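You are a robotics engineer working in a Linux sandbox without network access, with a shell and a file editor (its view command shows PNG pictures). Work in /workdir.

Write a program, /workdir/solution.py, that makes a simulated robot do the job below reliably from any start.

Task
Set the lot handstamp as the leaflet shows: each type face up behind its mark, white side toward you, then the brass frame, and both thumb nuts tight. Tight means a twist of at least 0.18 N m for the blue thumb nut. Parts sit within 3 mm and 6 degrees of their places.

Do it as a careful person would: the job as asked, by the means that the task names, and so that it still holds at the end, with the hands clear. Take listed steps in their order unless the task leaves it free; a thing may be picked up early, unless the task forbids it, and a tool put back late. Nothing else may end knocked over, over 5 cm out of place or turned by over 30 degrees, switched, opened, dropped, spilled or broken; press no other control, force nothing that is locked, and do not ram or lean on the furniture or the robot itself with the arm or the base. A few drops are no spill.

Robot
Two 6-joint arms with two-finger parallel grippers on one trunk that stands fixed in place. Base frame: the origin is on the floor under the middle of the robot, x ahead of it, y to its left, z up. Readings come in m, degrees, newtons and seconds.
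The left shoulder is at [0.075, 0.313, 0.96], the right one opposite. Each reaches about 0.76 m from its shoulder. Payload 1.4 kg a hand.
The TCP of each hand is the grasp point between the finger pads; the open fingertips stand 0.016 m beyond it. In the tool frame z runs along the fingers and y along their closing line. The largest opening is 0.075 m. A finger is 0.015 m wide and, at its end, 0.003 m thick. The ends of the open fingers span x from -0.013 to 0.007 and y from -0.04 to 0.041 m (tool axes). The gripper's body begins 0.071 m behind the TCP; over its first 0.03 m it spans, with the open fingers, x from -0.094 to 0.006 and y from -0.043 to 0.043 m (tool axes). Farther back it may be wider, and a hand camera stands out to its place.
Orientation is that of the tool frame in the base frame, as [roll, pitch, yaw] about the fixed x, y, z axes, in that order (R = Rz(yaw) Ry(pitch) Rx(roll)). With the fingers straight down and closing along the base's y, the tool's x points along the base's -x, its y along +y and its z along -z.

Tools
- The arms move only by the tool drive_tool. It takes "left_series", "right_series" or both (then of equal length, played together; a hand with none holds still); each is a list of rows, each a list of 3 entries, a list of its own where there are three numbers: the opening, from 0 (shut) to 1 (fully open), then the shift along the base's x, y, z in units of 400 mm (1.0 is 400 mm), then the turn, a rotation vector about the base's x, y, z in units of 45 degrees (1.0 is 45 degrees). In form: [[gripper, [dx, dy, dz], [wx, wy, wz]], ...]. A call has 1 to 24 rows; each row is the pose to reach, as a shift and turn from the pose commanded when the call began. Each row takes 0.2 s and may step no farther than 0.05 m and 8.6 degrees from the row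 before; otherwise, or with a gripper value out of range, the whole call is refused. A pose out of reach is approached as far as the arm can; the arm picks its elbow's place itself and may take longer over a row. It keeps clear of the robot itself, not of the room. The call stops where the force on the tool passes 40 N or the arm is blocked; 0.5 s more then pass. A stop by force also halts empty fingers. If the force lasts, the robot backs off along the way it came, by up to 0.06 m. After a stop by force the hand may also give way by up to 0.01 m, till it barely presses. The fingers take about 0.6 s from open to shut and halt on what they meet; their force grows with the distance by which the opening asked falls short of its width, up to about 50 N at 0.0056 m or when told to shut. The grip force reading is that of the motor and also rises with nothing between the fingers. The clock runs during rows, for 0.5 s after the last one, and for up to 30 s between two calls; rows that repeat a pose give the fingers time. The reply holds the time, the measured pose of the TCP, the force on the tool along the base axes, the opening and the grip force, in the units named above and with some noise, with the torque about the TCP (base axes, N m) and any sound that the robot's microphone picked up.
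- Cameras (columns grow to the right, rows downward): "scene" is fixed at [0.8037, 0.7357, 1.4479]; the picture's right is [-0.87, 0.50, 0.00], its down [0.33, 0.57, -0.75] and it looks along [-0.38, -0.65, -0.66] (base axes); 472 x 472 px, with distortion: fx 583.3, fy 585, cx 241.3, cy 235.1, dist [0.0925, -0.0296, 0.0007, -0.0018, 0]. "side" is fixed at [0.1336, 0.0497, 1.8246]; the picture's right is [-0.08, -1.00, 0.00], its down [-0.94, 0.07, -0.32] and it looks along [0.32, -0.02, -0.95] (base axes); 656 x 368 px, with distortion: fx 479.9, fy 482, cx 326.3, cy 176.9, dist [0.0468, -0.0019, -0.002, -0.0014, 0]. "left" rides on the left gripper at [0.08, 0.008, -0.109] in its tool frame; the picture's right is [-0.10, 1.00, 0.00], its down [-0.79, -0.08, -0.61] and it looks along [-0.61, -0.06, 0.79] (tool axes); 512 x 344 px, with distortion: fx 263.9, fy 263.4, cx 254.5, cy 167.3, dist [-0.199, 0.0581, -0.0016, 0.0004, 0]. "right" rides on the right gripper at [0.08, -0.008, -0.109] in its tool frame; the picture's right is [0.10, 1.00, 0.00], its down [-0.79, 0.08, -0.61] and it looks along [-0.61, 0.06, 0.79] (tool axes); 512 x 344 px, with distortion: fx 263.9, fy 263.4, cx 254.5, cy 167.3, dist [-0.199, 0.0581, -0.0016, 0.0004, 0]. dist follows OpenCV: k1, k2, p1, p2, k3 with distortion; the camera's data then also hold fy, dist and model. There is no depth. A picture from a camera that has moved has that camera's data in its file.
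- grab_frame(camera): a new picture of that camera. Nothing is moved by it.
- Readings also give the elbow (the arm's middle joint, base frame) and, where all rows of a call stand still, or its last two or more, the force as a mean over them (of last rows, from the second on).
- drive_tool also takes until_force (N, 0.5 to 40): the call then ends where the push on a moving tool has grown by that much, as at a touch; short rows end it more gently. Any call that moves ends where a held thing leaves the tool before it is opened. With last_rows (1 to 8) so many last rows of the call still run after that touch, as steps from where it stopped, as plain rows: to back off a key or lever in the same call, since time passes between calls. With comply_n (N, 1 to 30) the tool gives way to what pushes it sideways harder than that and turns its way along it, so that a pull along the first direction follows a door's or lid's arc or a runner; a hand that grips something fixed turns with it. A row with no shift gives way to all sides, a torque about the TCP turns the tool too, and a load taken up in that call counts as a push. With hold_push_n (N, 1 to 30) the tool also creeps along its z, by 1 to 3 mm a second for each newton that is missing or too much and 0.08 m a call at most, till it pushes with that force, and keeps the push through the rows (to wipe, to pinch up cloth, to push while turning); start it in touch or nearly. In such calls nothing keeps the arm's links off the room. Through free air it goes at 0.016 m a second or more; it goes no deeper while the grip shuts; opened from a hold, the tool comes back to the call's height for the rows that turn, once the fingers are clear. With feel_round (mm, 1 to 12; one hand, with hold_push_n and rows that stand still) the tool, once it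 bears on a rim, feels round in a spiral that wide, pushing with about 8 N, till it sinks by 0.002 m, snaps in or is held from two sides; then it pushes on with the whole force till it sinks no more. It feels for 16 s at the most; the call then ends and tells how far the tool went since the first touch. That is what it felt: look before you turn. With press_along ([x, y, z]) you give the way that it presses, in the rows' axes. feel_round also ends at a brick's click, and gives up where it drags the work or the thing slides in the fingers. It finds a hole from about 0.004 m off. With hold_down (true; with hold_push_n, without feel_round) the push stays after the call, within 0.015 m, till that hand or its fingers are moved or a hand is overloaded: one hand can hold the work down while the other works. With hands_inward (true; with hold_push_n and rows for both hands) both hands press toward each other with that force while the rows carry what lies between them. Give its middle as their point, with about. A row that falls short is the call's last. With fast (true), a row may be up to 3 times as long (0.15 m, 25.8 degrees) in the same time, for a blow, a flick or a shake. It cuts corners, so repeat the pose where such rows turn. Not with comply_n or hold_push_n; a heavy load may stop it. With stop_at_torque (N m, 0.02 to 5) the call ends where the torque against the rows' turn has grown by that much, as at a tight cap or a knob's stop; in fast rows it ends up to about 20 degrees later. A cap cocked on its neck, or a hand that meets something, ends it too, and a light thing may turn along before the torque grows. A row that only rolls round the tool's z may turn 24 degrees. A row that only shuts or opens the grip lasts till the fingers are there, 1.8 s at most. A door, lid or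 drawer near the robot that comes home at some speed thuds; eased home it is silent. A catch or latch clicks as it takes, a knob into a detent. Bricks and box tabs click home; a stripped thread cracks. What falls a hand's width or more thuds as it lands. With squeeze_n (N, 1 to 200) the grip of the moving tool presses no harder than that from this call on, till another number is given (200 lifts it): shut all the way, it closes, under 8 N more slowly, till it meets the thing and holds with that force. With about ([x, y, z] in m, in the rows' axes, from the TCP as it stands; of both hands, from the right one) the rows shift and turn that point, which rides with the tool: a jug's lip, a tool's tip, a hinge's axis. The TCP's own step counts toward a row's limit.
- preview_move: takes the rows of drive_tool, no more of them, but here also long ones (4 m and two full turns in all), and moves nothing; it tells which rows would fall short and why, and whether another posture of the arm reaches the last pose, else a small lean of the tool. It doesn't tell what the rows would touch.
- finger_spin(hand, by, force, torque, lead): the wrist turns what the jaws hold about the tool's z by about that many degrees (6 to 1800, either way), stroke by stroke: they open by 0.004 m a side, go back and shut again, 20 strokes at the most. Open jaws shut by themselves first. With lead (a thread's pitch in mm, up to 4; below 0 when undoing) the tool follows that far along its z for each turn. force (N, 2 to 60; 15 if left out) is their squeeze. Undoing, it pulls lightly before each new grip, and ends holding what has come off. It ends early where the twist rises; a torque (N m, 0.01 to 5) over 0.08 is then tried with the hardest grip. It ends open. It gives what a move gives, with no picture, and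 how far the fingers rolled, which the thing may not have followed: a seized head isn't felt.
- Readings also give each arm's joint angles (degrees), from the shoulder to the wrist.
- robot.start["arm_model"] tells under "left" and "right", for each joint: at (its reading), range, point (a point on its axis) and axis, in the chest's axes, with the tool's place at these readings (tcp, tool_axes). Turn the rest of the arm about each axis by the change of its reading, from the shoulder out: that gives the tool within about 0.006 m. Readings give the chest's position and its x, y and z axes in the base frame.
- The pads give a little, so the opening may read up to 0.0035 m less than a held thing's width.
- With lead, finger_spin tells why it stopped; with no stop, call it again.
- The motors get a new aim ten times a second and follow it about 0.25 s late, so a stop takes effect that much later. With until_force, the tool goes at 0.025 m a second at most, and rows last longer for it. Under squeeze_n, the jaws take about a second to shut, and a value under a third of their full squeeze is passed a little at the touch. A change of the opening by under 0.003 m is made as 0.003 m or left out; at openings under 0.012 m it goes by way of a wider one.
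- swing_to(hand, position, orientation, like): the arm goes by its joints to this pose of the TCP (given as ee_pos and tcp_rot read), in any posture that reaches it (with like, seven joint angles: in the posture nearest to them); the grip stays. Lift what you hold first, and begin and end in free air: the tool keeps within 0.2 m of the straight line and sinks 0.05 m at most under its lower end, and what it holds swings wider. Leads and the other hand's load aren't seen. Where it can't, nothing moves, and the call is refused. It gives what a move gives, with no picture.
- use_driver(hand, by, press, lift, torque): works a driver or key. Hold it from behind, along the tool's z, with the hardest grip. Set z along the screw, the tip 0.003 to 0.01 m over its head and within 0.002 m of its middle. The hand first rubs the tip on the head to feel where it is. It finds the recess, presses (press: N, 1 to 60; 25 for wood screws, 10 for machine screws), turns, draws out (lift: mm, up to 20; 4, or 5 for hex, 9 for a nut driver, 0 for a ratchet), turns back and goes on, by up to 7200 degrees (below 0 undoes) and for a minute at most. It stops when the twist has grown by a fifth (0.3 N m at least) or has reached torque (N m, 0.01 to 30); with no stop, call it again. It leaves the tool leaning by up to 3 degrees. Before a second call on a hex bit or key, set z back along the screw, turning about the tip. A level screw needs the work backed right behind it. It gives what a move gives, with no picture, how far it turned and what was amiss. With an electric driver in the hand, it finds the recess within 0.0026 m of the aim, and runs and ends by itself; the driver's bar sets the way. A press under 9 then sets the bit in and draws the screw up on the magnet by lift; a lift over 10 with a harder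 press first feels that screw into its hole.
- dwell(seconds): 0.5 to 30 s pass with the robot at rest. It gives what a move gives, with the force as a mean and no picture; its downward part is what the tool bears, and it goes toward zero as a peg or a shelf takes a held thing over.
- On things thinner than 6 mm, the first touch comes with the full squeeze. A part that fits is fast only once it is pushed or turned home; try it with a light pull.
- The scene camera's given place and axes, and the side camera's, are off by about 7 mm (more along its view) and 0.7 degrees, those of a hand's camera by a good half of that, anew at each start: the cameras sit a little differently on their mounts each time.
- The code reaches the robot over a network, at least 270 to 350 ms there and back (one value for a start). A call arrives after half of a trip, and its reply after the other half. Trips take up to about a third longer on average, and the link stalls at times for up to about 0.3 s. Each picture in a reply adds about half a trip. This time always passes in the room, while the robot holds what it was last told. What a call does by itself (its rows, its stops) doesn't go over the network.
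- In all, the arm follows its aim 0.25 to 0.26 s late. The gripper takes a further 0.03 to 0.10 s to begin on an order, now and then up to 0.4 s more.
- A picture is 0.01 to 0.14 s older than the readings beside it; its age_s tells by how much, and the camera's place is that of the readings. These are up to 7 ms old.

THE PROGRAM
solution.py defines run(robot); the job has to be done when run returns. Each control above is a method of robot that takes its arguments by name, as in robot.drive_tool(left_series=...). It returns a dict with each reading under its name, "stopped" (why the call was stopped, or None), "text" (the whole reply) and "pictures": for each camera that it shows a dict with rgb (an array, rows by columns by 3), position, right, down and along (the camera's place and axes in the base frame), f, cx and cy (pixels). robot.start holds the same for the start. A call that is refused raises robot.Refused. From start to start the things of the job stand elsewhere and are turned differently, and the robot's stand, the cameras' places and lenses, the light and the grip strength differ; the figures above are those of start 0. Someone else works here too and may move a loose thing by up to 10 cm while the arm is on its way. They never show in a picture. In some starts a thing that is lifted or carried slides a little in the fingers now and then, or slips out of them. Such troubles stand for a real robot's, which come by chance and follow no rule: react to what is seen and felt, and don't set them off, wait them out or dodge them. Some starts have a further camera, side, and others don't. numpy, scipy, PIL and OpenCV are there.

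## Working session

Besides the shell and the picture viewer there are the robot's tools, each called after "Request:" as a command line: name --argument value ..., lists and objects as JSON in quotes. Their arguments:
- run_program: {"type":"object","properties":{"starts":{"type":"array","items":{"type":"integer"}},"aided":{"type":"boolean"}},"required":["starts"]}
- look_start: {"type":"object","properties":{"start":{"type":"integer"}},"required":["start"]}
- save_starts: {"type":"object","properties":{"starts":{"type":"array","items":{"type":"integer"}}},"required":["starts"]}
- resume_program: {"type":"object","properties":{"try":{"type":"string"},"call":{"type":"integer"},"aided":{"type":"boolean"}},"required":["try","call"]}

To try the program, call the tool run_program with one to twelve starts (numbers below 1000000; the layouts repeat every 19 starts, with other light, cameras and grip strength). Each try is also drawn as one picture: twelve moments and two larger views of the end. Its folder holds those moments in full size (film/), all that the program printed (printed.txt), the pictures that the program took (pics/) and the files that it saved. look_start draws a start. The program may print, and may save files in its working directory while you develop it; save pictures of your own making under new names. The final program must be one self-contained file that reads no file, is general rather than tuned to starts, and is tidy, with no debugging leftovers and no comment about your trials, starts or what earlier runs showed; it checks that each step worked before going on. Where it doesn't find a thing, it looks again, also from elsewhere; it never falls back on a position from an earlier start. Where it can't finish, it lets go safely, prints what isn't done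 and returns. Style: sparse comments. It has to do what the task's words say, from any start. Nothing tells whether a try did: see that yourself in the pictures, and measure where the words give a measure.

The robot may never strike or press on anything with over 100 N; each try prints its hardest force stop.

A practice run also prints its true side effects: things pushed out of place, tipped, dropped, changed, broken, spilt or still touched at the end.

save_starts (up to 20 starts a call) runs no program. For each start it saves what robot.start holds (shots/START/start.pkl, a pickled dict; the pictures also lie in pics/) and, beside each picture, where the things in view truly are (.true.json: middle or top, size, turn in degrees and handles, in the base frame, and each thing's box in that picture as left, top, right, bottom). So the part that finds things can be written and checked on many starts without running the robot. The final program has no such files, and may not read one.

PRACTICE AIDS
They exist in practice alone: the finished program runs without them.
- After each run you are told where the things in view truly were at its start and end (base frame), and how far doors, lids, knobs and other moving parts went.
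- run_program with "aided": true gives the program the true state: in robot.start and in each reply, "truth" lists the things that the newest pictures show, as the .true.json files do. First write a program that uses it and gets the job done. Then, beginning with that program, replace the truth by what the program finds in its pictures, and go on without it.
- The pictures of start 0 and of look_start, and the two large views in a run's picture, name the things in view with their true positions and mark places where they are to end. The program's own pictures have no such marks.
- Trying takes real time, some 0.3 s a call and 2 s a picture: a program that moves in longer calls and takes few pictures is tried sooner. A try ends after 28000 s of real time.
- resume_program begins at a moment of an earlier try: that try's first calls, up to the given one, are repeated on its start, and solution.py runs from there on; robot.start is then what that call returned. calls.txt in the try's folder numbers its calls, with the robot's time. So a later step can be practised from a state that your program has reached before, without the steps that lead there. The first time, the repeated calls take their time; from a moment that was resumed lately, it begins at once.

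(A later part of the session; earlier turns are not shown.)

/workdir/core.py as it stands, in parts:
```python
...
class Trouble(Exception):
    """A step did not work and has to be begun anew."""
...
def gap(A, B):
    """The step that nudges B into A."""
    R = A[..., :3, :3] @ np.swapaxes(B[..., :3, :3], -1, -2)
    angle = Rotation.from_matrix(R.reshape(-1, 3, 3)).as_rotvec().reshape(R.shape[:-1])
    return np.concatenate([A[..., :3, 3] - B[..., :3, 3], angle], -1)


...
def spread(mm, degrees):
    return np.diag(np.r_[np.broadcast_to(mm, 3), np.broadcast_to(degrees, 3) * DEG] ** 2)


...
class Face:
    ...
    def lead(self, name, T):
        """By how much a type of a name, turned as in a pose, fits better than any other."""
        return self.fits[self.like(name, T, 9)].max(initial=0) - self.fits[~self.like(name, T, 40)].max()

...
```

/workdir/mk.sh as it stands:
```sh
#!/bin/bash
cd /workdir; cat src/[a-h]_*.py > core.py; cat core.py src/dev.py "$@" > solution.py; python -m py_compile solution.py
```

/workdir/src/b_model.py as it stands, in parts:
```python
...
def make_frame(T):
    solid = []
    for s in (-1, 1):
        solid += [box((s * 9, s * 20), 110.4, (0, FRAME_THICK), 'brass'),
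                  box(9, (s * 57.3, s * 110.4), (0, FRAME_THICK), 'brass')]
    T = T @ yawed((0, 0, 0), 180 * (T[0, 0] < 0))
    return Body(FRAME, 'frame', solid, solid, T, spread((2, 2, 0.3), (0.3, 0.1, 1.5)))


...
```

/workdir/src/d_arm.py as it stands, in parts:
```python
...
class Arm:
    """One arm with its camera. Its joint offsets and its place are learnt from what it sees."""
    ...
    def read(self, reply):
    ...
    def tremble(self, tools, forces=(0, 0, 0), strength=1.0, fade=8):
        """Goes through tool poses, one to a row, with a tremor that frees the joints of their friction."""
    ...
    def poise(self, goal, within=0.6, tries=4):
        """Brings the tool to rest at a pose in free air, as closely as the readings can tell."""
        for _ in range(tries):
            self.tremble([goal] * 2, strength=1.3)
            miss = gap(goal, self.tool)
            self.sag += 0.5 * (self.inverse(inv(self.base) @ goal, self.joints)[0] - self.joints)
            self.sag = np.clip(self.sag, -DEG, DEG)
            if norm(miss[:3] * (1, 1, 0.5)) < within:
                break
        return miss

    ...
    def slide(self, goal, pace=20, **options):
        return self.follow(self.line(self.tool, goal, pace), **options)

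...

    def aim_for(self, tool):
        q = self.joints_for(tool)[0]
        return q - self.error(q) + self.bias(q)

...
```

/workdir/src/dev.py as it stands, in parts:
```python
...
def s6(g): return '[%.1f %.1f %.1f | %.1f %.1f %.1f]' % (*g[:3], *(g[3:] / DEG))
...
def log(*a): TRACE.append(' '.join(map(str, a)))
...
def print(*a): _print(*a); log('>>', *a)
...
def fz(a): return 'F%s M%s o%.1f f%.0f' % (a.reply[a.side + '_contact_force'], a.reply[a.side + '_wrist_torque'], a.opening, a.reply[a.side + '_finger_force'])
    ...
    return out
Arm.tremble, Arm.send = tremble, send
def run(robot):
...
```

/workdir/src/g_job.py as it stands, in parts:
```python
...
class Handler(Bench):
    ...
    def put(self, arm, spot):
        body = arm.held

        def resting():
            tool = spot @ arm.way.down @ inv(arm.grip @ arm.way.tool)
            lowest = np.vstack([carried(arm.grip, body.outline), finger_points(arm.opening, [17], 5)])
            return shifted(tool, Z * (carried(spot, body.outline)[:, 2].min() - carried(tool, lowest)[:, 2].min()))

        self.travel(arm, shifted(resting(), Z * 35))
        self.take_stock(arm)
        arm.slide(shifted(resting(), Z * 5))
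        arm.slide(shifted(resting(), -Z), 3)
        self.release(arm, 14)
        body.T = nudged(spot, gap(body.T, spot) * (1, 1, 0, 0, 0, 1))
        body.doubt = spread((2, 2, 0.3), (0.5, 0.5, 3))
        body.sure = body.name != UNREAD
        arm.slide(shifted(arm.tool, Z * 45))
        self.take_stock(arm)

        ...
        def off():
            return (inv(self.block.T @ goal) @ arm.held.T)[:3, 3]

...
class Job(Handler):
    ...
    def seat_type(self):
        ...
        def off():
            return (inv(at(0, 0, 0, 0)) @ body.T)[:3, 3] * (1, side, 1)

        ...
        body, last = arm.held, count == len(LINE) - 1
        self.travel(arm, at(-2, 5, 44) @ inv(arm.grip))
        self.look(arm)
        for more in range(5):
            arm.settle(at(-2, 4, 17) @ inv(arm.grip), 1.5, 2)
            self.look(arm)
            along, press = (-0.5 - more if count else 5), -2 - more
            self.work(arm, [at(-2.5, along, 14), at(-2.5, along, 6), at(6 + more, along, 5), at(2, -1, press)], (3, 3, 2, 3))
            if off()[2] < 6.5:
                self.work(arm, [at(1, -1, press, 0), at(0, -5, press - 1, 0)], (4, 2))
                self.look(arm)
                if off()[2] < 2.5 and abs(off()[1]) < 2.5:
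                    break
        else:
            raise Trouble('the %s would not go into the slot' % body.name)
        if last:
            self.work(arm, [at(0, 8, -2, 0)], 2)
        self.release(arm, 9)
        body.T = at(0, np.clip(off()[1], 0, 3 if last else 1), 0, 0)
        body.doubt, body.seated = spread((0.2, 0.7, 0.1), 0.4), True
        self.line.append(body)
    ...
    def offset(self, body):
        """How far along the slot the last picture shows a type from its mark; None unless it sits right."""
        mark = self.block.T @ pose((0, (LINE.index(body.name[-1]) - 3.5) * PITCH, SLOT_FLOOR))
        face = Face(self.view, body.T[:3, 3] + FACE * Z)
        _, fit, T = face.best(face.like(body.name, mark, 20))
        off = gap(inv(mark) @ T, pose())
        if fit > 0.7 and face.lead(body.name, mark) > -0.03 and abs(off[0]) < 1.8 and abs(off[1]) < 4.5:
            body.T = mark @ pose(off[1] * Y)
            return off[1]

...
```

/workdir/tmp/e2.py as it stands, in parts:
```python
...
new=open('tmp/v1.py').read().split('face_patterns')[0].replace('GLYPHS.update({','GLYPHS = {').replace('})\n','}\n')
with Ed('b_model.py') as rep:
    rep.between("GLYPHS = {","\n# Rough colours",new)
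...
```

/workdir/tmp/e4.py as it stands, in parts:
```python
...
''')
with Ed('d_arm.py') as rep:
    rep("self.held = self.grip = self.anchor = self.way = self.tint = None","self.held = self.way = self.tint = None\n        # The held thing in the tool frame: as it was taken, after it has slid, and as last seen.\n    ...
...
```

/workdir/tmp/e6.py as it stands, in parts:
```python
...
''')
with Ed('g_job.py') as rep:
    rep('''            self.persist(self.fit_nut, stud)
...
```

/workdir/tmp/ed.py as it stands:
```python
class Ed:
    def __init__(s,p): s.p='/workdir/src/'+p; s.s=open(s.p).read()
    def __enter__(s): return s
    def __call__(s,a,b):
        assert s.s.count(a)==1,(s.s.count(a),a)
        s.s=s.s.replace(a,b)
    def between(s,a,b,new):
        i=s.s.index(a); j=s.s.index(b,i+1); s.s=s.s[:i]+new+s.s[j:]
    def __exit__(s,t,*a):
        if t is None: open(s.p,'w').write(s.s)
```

View /workdir/tmp/m.jpg

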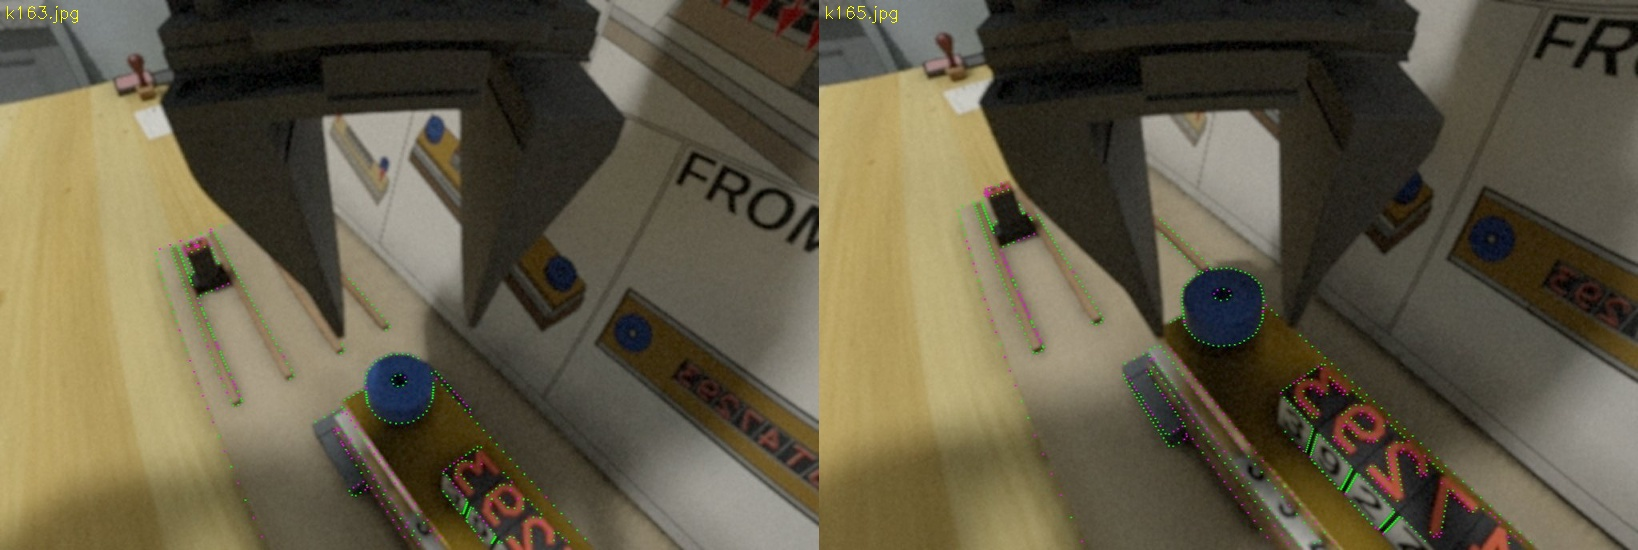

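```bash
cd /workdir && PYTHONPATH=tmp python - <<'E'
from ed import Ed
with Ed('d_arm.py') as rep:
    rep.between("        for _ in range(tries):\n            self.slide(goal)\n","    def aim_for",'''        miss = 0
        for _ in range(tries):
            if miss > 3:
                self.tremble([goal] * 2, fade=4)
            else:
                self.slide(goal)
            miss = np.abs(gap(goal, self.tool)[:3]).max()
            if miss < within:
                break
        if miss > 7:
            raise Trouble('something holds the %s hand back' % self.side)

''')
with Ed('b_model.py') as rep:
    rep("spread((2, 2, 0.3), (0.3, 0.1, 1.5))","spread((2, 2, 0.05), (0.1, 0.05, 1.5))")
with Ed('g_job.py') as rep:
    rep("spread((2, 2, 0.3), (0.5, 0.5, 3))","spread((2, 2, 0.05), (0.1, 0.1, 3) if body.T[2, 2] > 0.9 else 3)")
    rep("""                if off()[2] < 2.5 and abs(off()[1]) < 2.5:
""","""                # A type that has slid in the fingers seems too high or too far along.
                if off()[2] < min(2.5 + 1.5 * more, 6.5) and -6 < off()[1] < 2.5:
""")
    rep("            if off()[2] < 6.5:\n","            if off()[2] < 6.5 + 0.4 * more:\n")
    rep("""        if fit > 0.7 and face.lead(body.name, mark) > -0.03 and abs""","""        reads_right = self.frame or face.lead(body.name, mark) > -0.03
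        if fit > 0.7 and reads_right and abs""")
with Ed('dev.py') as rep:
    rep("Arm.tremble, Arm.send = tremble, send","""_settle = Arm.settle
def settle(self, goal, within, *a):
    try: _settle(self, goal, within, *a)
    finally:
        if np.abs(gap(goal, self.tool)[:3]).max() > within + 0.5: log('     settle', within, s6(gap(goal, self.tool)), fz(self))
Arm.tremble, Arm.send, Arm.settle = tremble, send, settle""")
E
./mk.sh; cat > tmp/fin.py <<'E'
import sys,glob,re
for f in sorted(glob.glob('runs/%s*/trace.txt'%sys.argv[1])):
    out=[];cur={}
    for l in open(f):
        m=re.match(r'  offset type (.).*-> (.*)',l)
        if m and m[2]!='None': cur[m[1]]=float(m[2])
        if l.startswith('done') and l.split()[1] in('check_line','spread_line','inspect'):
            out.append(l.split()[1][:4]+' '+' '.join('%4.1f'%cur.get(g,9) for g in 'LOT47293'))
    s=open(f).read(); print(f[5:17],' | '.join(out[-3:]), len(re.findall('view_from',s.split('done set_frame')[-1].split('done spread')[0])))
E
python tmp/fin.py 049; python tmp/fin.py 048
```

```text
049_start152 chec  0.5 -0.4 -0.8 -1.2 -1.6 -2.3 -2.6 -1.6 | spre  0.4 -0.2 -0.6 -1.3 -1.3 -1.0 -1.4 -1.7 | insp  0.0 -0.5 -0.9 -1.2 -1.3 -1.4 -1.9 -2.1 2
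049_start153 chec  0.1  2.4  2.1  1.7  1.6  0.9  0.7  0.2 | spre -0.1  1.6  1.3  0.9  0.7  0.3 -0.3 -0.3 | insp -0.1  1.5  1.1  0.6  0.3  0.0 -0.7 -1.0 1
049_start155 chec  0.1 -0.5 -0.8 -1.2 -1.7 -2.2 -2.7 -2.4 | spre  2.0  1.4  1.3  0.6  1.2  0.8  0.4  0.0 | insp  1.6  1.2  1.3  1.0  1.1  0.6  0.3 -0.1 5
049_start163 chec  0.5  2.8  2.1  1.5  1.6  0.9  0.5  0.0 | spre  0.0  1.7  1.3  1.0  0.5  0.3  0.0 -0.7 | insp  0.3 -0.3  0.8  0.2  0.0 -0.5 -0.6 -1.2 1
049_start164 chec  2.9  2.3  2.0  1.4  1.4  0.7  0.4  0.0 | spre  0.1 -0.4 -0.7 -1.4 -0.1 -0.4 -0.8 -1.2 | insp -0.2 -0.3 -0.5 -1.1 -0.5 -0.7 -1.3 -1.7 2
049_start165 chec  0.4 -0.2 -0.7 -1.0 -1.3 -1.9 -2.2 -2.9 | spre  1.7  1.3  0.9  0.6  0.4 -0.1 -0.4 -0.4 | insp  0.7  0.3  1.1  0.8  0.4 -0.3 -0.4 -0.6 2
049_start166 chec  0.2 -0.2 -0.7 -1.1 -1.2 -1.8 -2.0 -2.5 | spre  1.8  1.5  1.1  0.9  0.9  0.7  0.2 -0.1 | insp  1.4  1.1  1.0  0.6  0.6  0.2 -0.5 -0.9 3
049_start168 chec -0.0 -0.6 -0.9 -1.5 -1.5 -2.4 -2.6 -2.7 | spre  1.8  1.4  1.1  0.5  0.4  0.1 -0.3 -0.6 | insp  1.3  1.4  0.8  0.5  0.2 -0.1 -0.5 -0.8 5
048_start126  82
048_start127 chec -0.1 -0.2 -0.6 -1.2 -1.7 -2.0 -2.7 -2.2 | spre  0.9  0.2 -0.0 -0.5  1.0  0.4  0.0 -0.4 | insp  0.7  0.1  0.0 -0.2  0.5  0.1 -0.7 -1.0 3
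048_start128  33
048_start130 chec  0.1 -0.7 -1.0 -1.8 -2.0 -2.6 -2.9 -2.2 | spre  0.1 -0.3 -0.5 -0.8 -1.2 -1.5 -1.9 -1.9 | insp  0.1 -0.1 -0.3 -0.7 -0.9 -1.6 -2.0 -2.2 1
048_start133 chec  0.2 -0.2 -0.7 -1.3 -1.4 -2.0 -2.4 -2.6 | spre  0.1 -0.3 -0.6 -0.9 -0.5 -0.9 -1.3 -1.6 | insp  0.6  0.2  0.3 -0.5 -0.1 -0.4 -1.1 -1.3 2
048_start134 chec  0.8  2.3  2.0  1.4  1.2  1.0  0.2 -0.2 | spre  0.2  1.3  1.1  0.5  0.1 -0.3 -0.6 -0.9 | insp  0.5  0.4  1.0  0.2 -0.1 -0.2 -0.6 -1.2 1
048_start136 chec  0.1 -0.1 -0.6 -1.1 -1.7 -1.9 -2.8 -1.2 0
048_start144 chec  1.8  2.2  1.9  1.6  1.1  0.8  0.2  0.1 0
```

```bash
cd /workdir; ls; wc -l src/*.py; cat mk.sh; ls runs | tail -12
```

```text
__pycache__
core.py
geo.py
kin.py
lib0.py
mk.sh
model0.py
pics
runs
shots
solution.py
src
start0
tmp
trk.py
    87 src/a_geom.py
   255 src/b_model.py
   263 src/c_vision.py
   187 src/c_vision2.py
   300 src/d_arm.py
   136 src/dev.py
    76 src/e_plan.py
   376 src/f_bench.py
   589 src/g_job.py
    23 src/x1.py
    24 src/x10.py
     6 src/x11.py
    13 src/x12.py
    14 src/x13.py
    20 src/x2.py
    14 src/x3.py
    23 src/x4.py
    26 src/x5.py
    21 src/x6.py
    16 src/x7.py
     5 src/x8.py
    13 src/x9.py
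  2487 total
#!/bin/bash
cd /workdir; cat src/[a-h]_*.py > core.py; cat core.py src/dev.py "$@" > solution.py; python -m py_compile solution.py
048_start133
048_start134
048_start136
048_start144
049_start152
049_start153
049_start155
049_start163
049_start164
049_start165
049_start166
049_start168
```

```bash
cd /workdir; sed -n 1,420p src/g_job.py
```

```text
# ---------------------------------------------------------------- handling

RELAY_COST, DETOUR_COST = 6, 40
NO_WAY = np.inf, None, None, None
SQUEEZES = {'type': 20, 'nut': 25, 'frame': 200}
WEIGHTS = {'type': 0, 'nut': 0, 'frame': 4.4}
# A type enters the slot tipped forward by this many degrees.
TIP = 4


class Handler(Bench):
    """Takes parts, passes them on and sets them down."""

    def options(self, body, T, seating, most=10):
        """The cheapest ways to take a thing from a pose or to seat it there: (cost, arm, grip)."""
        grips = [g for g in grips_for(body.kind) if g.seats or not seating]
        obstacles, options = self.obstacles(body), []
        tools = T @ np.array([g.tool for g in grips])
        for arm in self.arms:
            costs = reach_costs(arm, tools)
            if seating and body.kind == 'type':
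                costs = np.maximum(costs, reach_costs(arm, nudged(T, np.r_[0, 0, 0, Y * TIP * DEG]) @ inv(T) @ tools))
            costs, ways = costs + [g.cost + self.grudges[arm, g] for g in grips] + self.whims(len(grips)), []
            for k in np.argsort(costs):
                if np.isinf(costs[k]) or len(ways) >= most and costs[k] > sorted(w[0] for w in ways)[most - 1]:
                    break
                ways.append((costs[k] + room_cost(arm, obstacles, tools[k], grips[k], seating), arm, grips[k]))
            options += sorted((w for w in ways if np.isfinite(w[0])), key=by_first)[:most]
        return sorted(options, key=by_first)

    def spots(self, body):
        """Free places where a thing can be set down, to be taken anew."""
        if body.kind == 'frame':
            spots = [yawed((x, y, TABLE), a) for x in (-125, -110) for y in range(-200, 201, 40) for a in (-10, 0, 10)]
        else:
            spots = [yawed((x, y, z), a) for x, z in ((-112, TABLE), (-56, 0)) for y in range(-120, 121, 40)
                     for a in range(0, 360 if body.kind == 'type' else 30, 30)]
        obstacles, outline = self.obstacles(body), body.outline[body.outline[:, 2] < 2] + 12 * Z
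        return np.array([T for T in spots if obstacles.distance(carried(T, outline)).min() > 9])

    def relay(self, body, takes, seats, spots, best=NO_WAY):
        """The best way by a spot, if it beats `best`. Where one spot won't do, it leads toward the middle."""
        obstacles = self.obstacles(body)
        if not takes or not len(spots):
            return best
        there = np.array([cost + reach_costs(arm, spots @ grip.down) for cost, arm, grip in takes])
        back = np.array([cost + reach_costs(arm, spots @ grip.tool) for cost, arm, grip in seats]
                        + [DETOUR_COST + np.abs(yaw_of(spots)) / 15 + np.abs(spots[:, 1, 3]) / 20])
        totals = RELAY_COST + there[:, None] + back + np.abs(spots[:, 1, 3]) / 200 + (spots[:, 2, 3] < 0) / 2
        totals += self.whims(len(spots))

        @functools.cache
        def room(arm, grip, spot, down):
            return room_cost(arm, obstacles, spots[spot] @ (grip.down if down else grip.tool), grip)

        for i, k, spot in zip(*np.unravel_index(np.argsort(totals, None), totals.shape)):
            if not totals[i, k, spot] < best[0] - 1:
                break
            cost = totals[i, k, spot] + room(*takes[i][1:], spot, True)
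            if cost < best[0] and k < len(seats):
                cost += room(*seats[k][1:], spot, False)
            best = min(best, (cost, *takes[i][1:], spots[spot]), key=by_first)
        return best

    def by_spot(self, body, takes, seats=(), best=NO_WAY):
        """Like `relay`; a fallen type that can't be stood up at once is laid down where it can."""
        spots = self.spots(body)
        best = self.relay(body, takes, seats, spots, best)
        if best is not NO_WAY or body.kind != 'type' or body.standing_type or not len(spots):
            return best
        attitude = max(body.attitudes(), key=lambda T: T[2, :3] @ body.T[2, :3])
        rightings = [(reach_costs(arm, spots @ grip.down).min(), arm, grip) for arm in self.arms
                     for grip in grips_for('type') if not grip.seats and (attitude @ grip.tool)[2, 2] < -0.6]
        takes = [(cost, arm, Grip(grip.tool, grip.width, 0)) for cost, arm, grip in takes]
        return self.relay(body, takes, rightings, spots @ attitude)

    def plan(self, body, goal):
        """The cost and the first move of the best way to a goal: arm, grip, and a spot if it goes by one."""
        obstacles, poses = self.obstacles(body), body.poses_alike()
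        seats, best, chosen = self.options(body, goal, True, 40), NO_WAY, body.T
        for seat_cost, arm, grip in seats:
            if seat_cost > min(best[0], seats[0][0] + 10):
                break
            for cost, T in zip(seat_cost + reach_costs(arm, poses @ grip.tool), poses):
                if cost < best[0] and (cost := cost + room_cost(arm, obstacles, T @ grip.tool, grip)) < best[0]:
                    best, chosen = (cost, arm, grip, None), T
        if seats and best[0] > RELAY_COST + seats[0][0]:
            takes = self.options(body, body.T, False, 10 if body.T[2, 2] > 0.9 else 40)
            best = self.by_spot(body, takes, seats[:10], best)
        if best[3] is None:
            body.T = chosen
        return best

    def pick(self, arm, body, grip):
        self.grudges[arm, grip] += 3
        self.use(arm)
        self.travel(arm, shifted(body.T @ grip.tool, Z * 45), grip.opening)
        share = 0
        for height, within in ((21, 2), (0, 1.2)):
            self.take_stock(arm)
            share = max(share - 0.1, self.found.get(body, (0, 0))[1])
            if body not in self.bodies or height == 0 and share < 0.4:
                body.sure = False
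                raise Trouble('the %s is not where it was' % body.name)
            if np.isinf(room_cost(arm, self.obstacles(body), body.T @ grip.tool, grip)):
                raise Trouble('no room for the fingers at the ' + body.name)
            arm.settle(shifted(body.T @ grip.tool, Z * height), within)
        arm.set_opening(0, may_stop=True, squeeze_n=SQUEEZES[body.kind])
        if not -4.5 < arm.opening - grip.width < 2.5:
            arm.set_opening(grip.opening)
            self.forget(body)
            raise Trouble('missed the ' + body.name)

        def between_pads(tool):
            return nudged(inv(grip.tool), gap(inv(tool) @ body.T, inv(grip.tool)) * (1, 0, 1, 0, 1, 0))

        body.T = nudged(body.T, gap(arm.tool @ between_pads(arm.tool), body.T) * (1, 1, 0, 0, 0, 1))
        body.doubt = spread((1, 1, 0.2), (0.7, 0.7, 1.5))
        with contextlib.suppress(Unseen):
            self.look(arm)
        arm.taken = arm.anchor = arm.grip = between_pads(arm.tool)
        arm.held, body.holder, arm.way, arm.burden = body, arm, grip, WEIGHTS[body.kind]
        arm.slide(shifted(arm.tool, Z * 45))
        self.look(arm)

    def put(self, arm, spot):
        body = arm.held

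        def resting():
            tool = spot @ arm.way.down @ inv(arm.grip @ arm.way.tool)
            lowest = np.vstack([carried(arm.grip, body.outline), finger_points(arm.opening, [17], 5)])
            return shifted(tool, Z * (carried(spot, body.outline)[:, 2].min() - carried(tool, lowest)[:, 2].min()))

        self.travel(arm, shifted(resting(), Z * 35))
        self.take_stock(arm)
        arm.slide(shifted(resting(), Z * 5))
        arm.slide(shifted(resting(), -Z), 3)
        self.release(arm, 14)
        body.T = nudged(spot, gap(body.T, spot) * (1, 1, 0, 0, 0, 1))
        body.doubt = spread((2, 2, 0.05), (0.1, 0.1, 3) if body.T[2, 2] > 0.9 else 3)
        body.sure = body.name != UNREAD
        arm.slide(shifted(arm.tool, Z * 45))
        self.take_stock(arm)

    @staticmethod
    def release(arm, extra):
        if arm.burden:
            arm.unload()
        arm.held.holder = None
        arm.held = None
        arm.set_opening(arm.opening + extra)

    def fetch(self, name, goal):
        """Gets a part into a hand that can seat it at its goal."""
        for _ in range(5):
            body = self.find(name, goal[:3, 3])
            _, arm, grip, spot = self.plan(body, goal)
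            if arm is None:
                body.sure = False
                break
            self.pick(arm, body, grip)
            if spot is None:
                return arm
            self.put(arm, spot)
        raise Trouble('no way to take the ' + name)

    def set_aside(self, arm):
        _, _, grip, spot = self.by_spot(arm.held, [(0, arm, arm.way)])
        if spot is None:
            raise Trouble('nowhere to put the ' + arm.held.name)
        arm.way = grip
        self.put(arm, spot)

    def move_aside(self, body):
        _, arm, grip, spot = self.by_spot(body, self.options(body, body.T, False, 40))
        if arm is None:
            raise Trouble('no way to take the ' + body.name)
        self.pick(arm, body, grip)
        self.put(arm, spot)

    def clear_hand(self):
        """Brings the working hand up and empty."""
        arm = self.active or self.arms[0]
        arm.aim_anew()
        if arm.held:
            arm.set_opening(0, 3, may_stop=True)
            if arm.opening < arm.way.width - 6:
                self.forget(arm.held)
                arm.held, arm.burden = None, 0
        if not arm.held and arm.asked == 0:
            arm.set_opening(arm.opening + 12)
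        if arm.tool[2, 3] < 90 and not arm.slide(shifted(arm.tool, Z * 40), may_stop=True):
            arm.slide(shifted(arm.tool, (-25, 0, 25)), may_stop=True)
        if arm.held:
            with contextlib.suppress(Unseen):
                self.look(arm)
            self.set_aside(arm)

    def persist(self, step, *arguments, tries=8):
        """Repeats a step till it works."""
        self.grudges.clear()
        for attempt in range(tries):
            self.whim = attempt
            try:
                if attempt:
                    self.clear_hand()
                return step(*arguments)
            except Exception as trouble:
                print('Trouble:', trouble)
                if attempt == tries - 1:
                    raise

    def work(self, arm, poses, pace):
        """Takes the held thing through some poses that may lie beyond what it touches."""
        tools = [arm.tool] + [T @ inv(arm.grip) for T in poses]
        paces = np.broadcast_to(pace, len(poses))
        arm.follow(np.vstack([arm.line(a, b, p, False) for a, b, p in zip(tools, tools[1:], paces)]))

    def ease_down(self, arm, goal, ledges):
        """Works the held thing down to its goal on the block, past the ledges that it may land on."""
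        def at(x, y, z):
            return self.block.T @ goal @ pose((x, y, z)) @ inv(arm.grip)

        def off():
            return (inv(self.block.T @ goal) @ arm.held.T)[:3, 3]

        def passes(top, below):
            arm.tremble([at(0, 0, z) for z in np.linspace(off()[2], top - 2, int(abs(off()[2] - top)) + 2)],
                        strength=0.8, fade=4)
            centre, rows = np.zeros(2), np.arange(18)
            for radius in (0, 1.3, 2.2, 3, 1.7):
                if off()[2] < below:
                    break
                angles = rows * 0.5 + self.rng.uniform(0, 2 * np.pi)
                ring = radius * np.interp(rows, (0, 3, 15, 17), (0, 1, 1, 0)) * [np.cos(angles), np.sin(angles)]
                push = np.minimum(rows / 3, 1) * (2 + 0.3 * arm.burden)
                arm.tremble([at(*xy, top - 2) for xy in centre + ring.T], -push[:, None] * Z, 0.8, 5)
                centre = np.clip(centre - 0.6 * off()[:2], -3, 3)
            return off()[2] < below

        hover = ledges[0][0] + 7
        self.travel(arm, at(0, 0, hover + 16))
        self.look(arm)
        for _ in range(6):
            for _ in range(2):
                arm.poise(at(0, 0, hover), tries=2)
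                self.look(arm)
            if all(passes(*ledge) for ledge in ledges):
                self.look(arm)
                if off()[2] < ledges[-1][1] + 1:
                    return
            arm.tremble([at(0, 0, z) for z in np.linspace(off()[2], hover + 2, 12)], strength=0.7, fade=4)
        raise Trouble('the %s would not go on' % arm.held.name)


# --------------------------------------------------------------------- job

NUT_OPENING, THREAD = 42, 1.0
# Twists in N m that count as tight, stroke by stroke; they allow for the friction in the readings.
TWISTS = 0.45, 0.45, 0.4, 0.36, 0.33
NUT_SEAT = BLOCK_TOP + FRAME_THICK


class Job(Handler):
    def __init__(self, robot):
        super().__init__(robot)
        self.side, self.line, self.frame, self.nuts, self.tight = 1, [], None, {}, set()
        self.inspected = False

    def slot_place(self, count, side):
        """The pose of a type in a row that is packed from the slot's end toward -side."""
        return self.block.T @ pose((0, side * ((count + 0.5) * TYPE_WIDTH - SLOT_END), SLOT_FLOOR))

    def place_of(self, body):
        """For planning the line counts as packed, since each new type pushes it together."""
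        return self.slot_place(self.line.index(body), self.side) if body in self.line else body.T

    def choose_side(self):
        """Chooses the end of the slot to begin at."""
        types, costs = {glyph: self.find('type ' + glyph) for glyph in LINE}, {}
        for side in (1, -1):
            poses, costs[side] = {body: body.T for body in types.values()}, 0
            for count, glyph in enumerate(LINE[::side]):
                costs[side] += min(self.plan(types[glyph], self.slot_place(count, side))[0], 100)
                types[glyph].T = self.slot_place(count, side)
            for body, T in poses.items():
                body.T = T
        self.side = min(costs, key=costs.get)

    def seat_type(self):
        """Sets the next type down along its neighbour."""
        count, side = len(self.line), self.side

        def at(x, y, z, tip=TIP):
            return self.slot_place(count, side) @ pose((x, side * y, z), turn(Y * tip * DEG))

        def off():
            return (inv(at(0, 0, 0, 0)) @ body.T)[:3, 3] * (1, side, 1)

        arm = self.fetch('type ' + LINE[::side][count], at(0, 0, 0, 0))
        body, last = arm.held, count == len(LINE) - 1
        self.travel(arm, at(-2, 5, 44) @ inv(arm.grip))
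        self.look(arm)
        for more in range(5):
            arm.settle(at(-2, 4, 17) @ inv(arm.grip), 1.5, 2)
            self.look(arm)
            along, press = (-0.5 - more if count else 5), -2 - more
            self.work(arm, [at(-2.5, along, 14), at(-2.5, along, 6), at(6 + more, along, 5), at(2, -1, press)], (3, 3, 2, 3))
            if off()[2] < 6.5 + 0.4 * more:
                self.work(arm, [at(1, -1, press, 0), at(0, -5, press - 1, 0)], (4, 2))
                self.look(arm)
                # A type that has slid in the fingers seems too high or too far along.
                if off()[2] < min(2.5 + 1.5 * more, 6.5) and -6 < off()[1] < 2.5:
                    break
        else:
            raise Trouble('the %s would not go into the slot' % body.name)
        if last:
            self.work(arm, [at(0, 8, -2, 0)], 2)
        self.release(arm, 9)
        body.T = at(0, np.clip(off()[1], 0, 3 if last else 1), 0, 0)
        body.doubt, body.seated = spread((0.2, 0.7, 0.1), 0.4), True
        self.line.append(body)
        arm.slide(shifted(arm.tool, Z * 40))

    def add_type(self):
        if self.whim:
            self.check_line()
        if len(self.line) < len(LINE):
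            self.clear_block('type ' + LINE[::self.side][len(self.line)])
            self.seat_type()
            self.look(self.active)
            if self.offset(self.line[-1]) is None:
                self.check_line()

    def offset(self, body):
        """How far along the slot the last picture shows a type from its mark; None unless it sits right."""
        mark = self.block.T @ pose((0, (LINE.index(body.name[-1]) - 3.5) * PITCH, SLOT_FLOOR))
        face = Face(self.view, body.T[:3, 3] + FACE * Z)
        _, fit, T = face.best(face.like(body.name, mark, 20))
        off = gap(inv(mark) @ T, pose())
        reads_right = self.frame or face.lead(body.name, mark) > -0.03
        if fit > 0.7 and reads_right and abs(off[0]) < 1.8 and abs(off[1]) < 4.5:
            body.T = mark @ pose(off[1] * Y)
            return off[1]

    def offsets(self, types):
        """The offsets of some seated types, from as many views from the front as it takes."""
        offsets = [None] * len(types)
        for whim in (0, 4, 8):
            unread = [body for body, offset in zip(types, offsets) if offset is None]
            if unread:
                self.look(self.view_from(np.mean([b.middle for b in unread], 0) + 12 * Z, 50, facing=0, whim=whim))
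                offsets = [self.offset(body) if offset is None else offset for body, offset in zip(types, offsets)]
        return offsets

    def check_line(self):
        """Reads the line; from the first type on that doesn't sit right, its types count as loose again."""
        offsets, wrong = self.offsets(self.line), []
        while None in offsets:
            body = self.line.pop()
            body.seated, body.sure = False, True
            if offsets.pop() is None:
                wrong.append(body.name)
                self.forget(body)
        for name in wrong:
            print('Trouble: the %s does not sit right' % name)
            self.find(name)

    def clear_block(self, wanted):
        """Moves what lies loose on the block away, unless it is just the part wanted next."""
        strays = [body for body in self.loose() if (np.abs(body.middle[:2]) < (30, 115)).all()]
        if [body.name for body in strays] != [wanted]:
            for body in sorted(strays, key=lambda b: -self.side * b.middle[1]):
                self.move_aside(body)

    def set_line(self):
        self.persist(self.choose_side)
        for _ in range(3 * len(LINE)):
            self.persist(self.add_type)
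            if len(self.line) == len(LINE):
                self.persist(self.check_line)
            if len(self.line) == len(LINE):
                return
        raise Trouble('the line does not read right')

    def lay_frame(self):
        goal = pose(Z * BLOCK_TOP)
        self.clear_block(FRAME)
        arm = self.fetch(FRAME, self.block.T @ goal)
        frame = arm.held
        self.ease_down(arm, goal, [(24.5, 21), (18, 14.5), (0, 4)])
        self.release(arm, 10)
        frame.T, frame.doubt, frame.seated = self.block.T @ goal, spread((0.7, 0.7, 1), (0.5, 0.5, 0.4)), True
        self.frame, self.block.doubt = frame, spread((1, 1, 0.05), (0.02, 0.02, 0.4))
        for body in self.line:
            body.doubt = spread((0.7, 1.5, 0.1), 0.4)
        arm.slide(shifted(arm.tool, Z * 45))

    def set_frame(self):
        if self.frame is None:
            self.lay_frame()
        frame = self.frame
        for whim in (0, 4, 8):
            self.look(self.view_from(frame.middle, 80, whim=whim) if whim else self.active)
            off = carried(inv(self.block.T) @ frame.T, frame.outline) - frame.outline - BLOCK_TOP * Z
            if self.found.get(frame, (0, 0))[1] > 0.55 and np.abs(off).max() < 2.5:
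                return
        self.frame = None
        self.forget(frame)
        raise Trouble('the frame does not lie flat on the block')

    def spread_line(self):
        """Shares the slot's play out, so that no type is left far from its mark."""
        for _ in range(4):
            offsets = self.offsets(self.line)
            if None in offsets:
                raise Trouble('the line does not read right')
            worst = max(offsets, key=abs)
```

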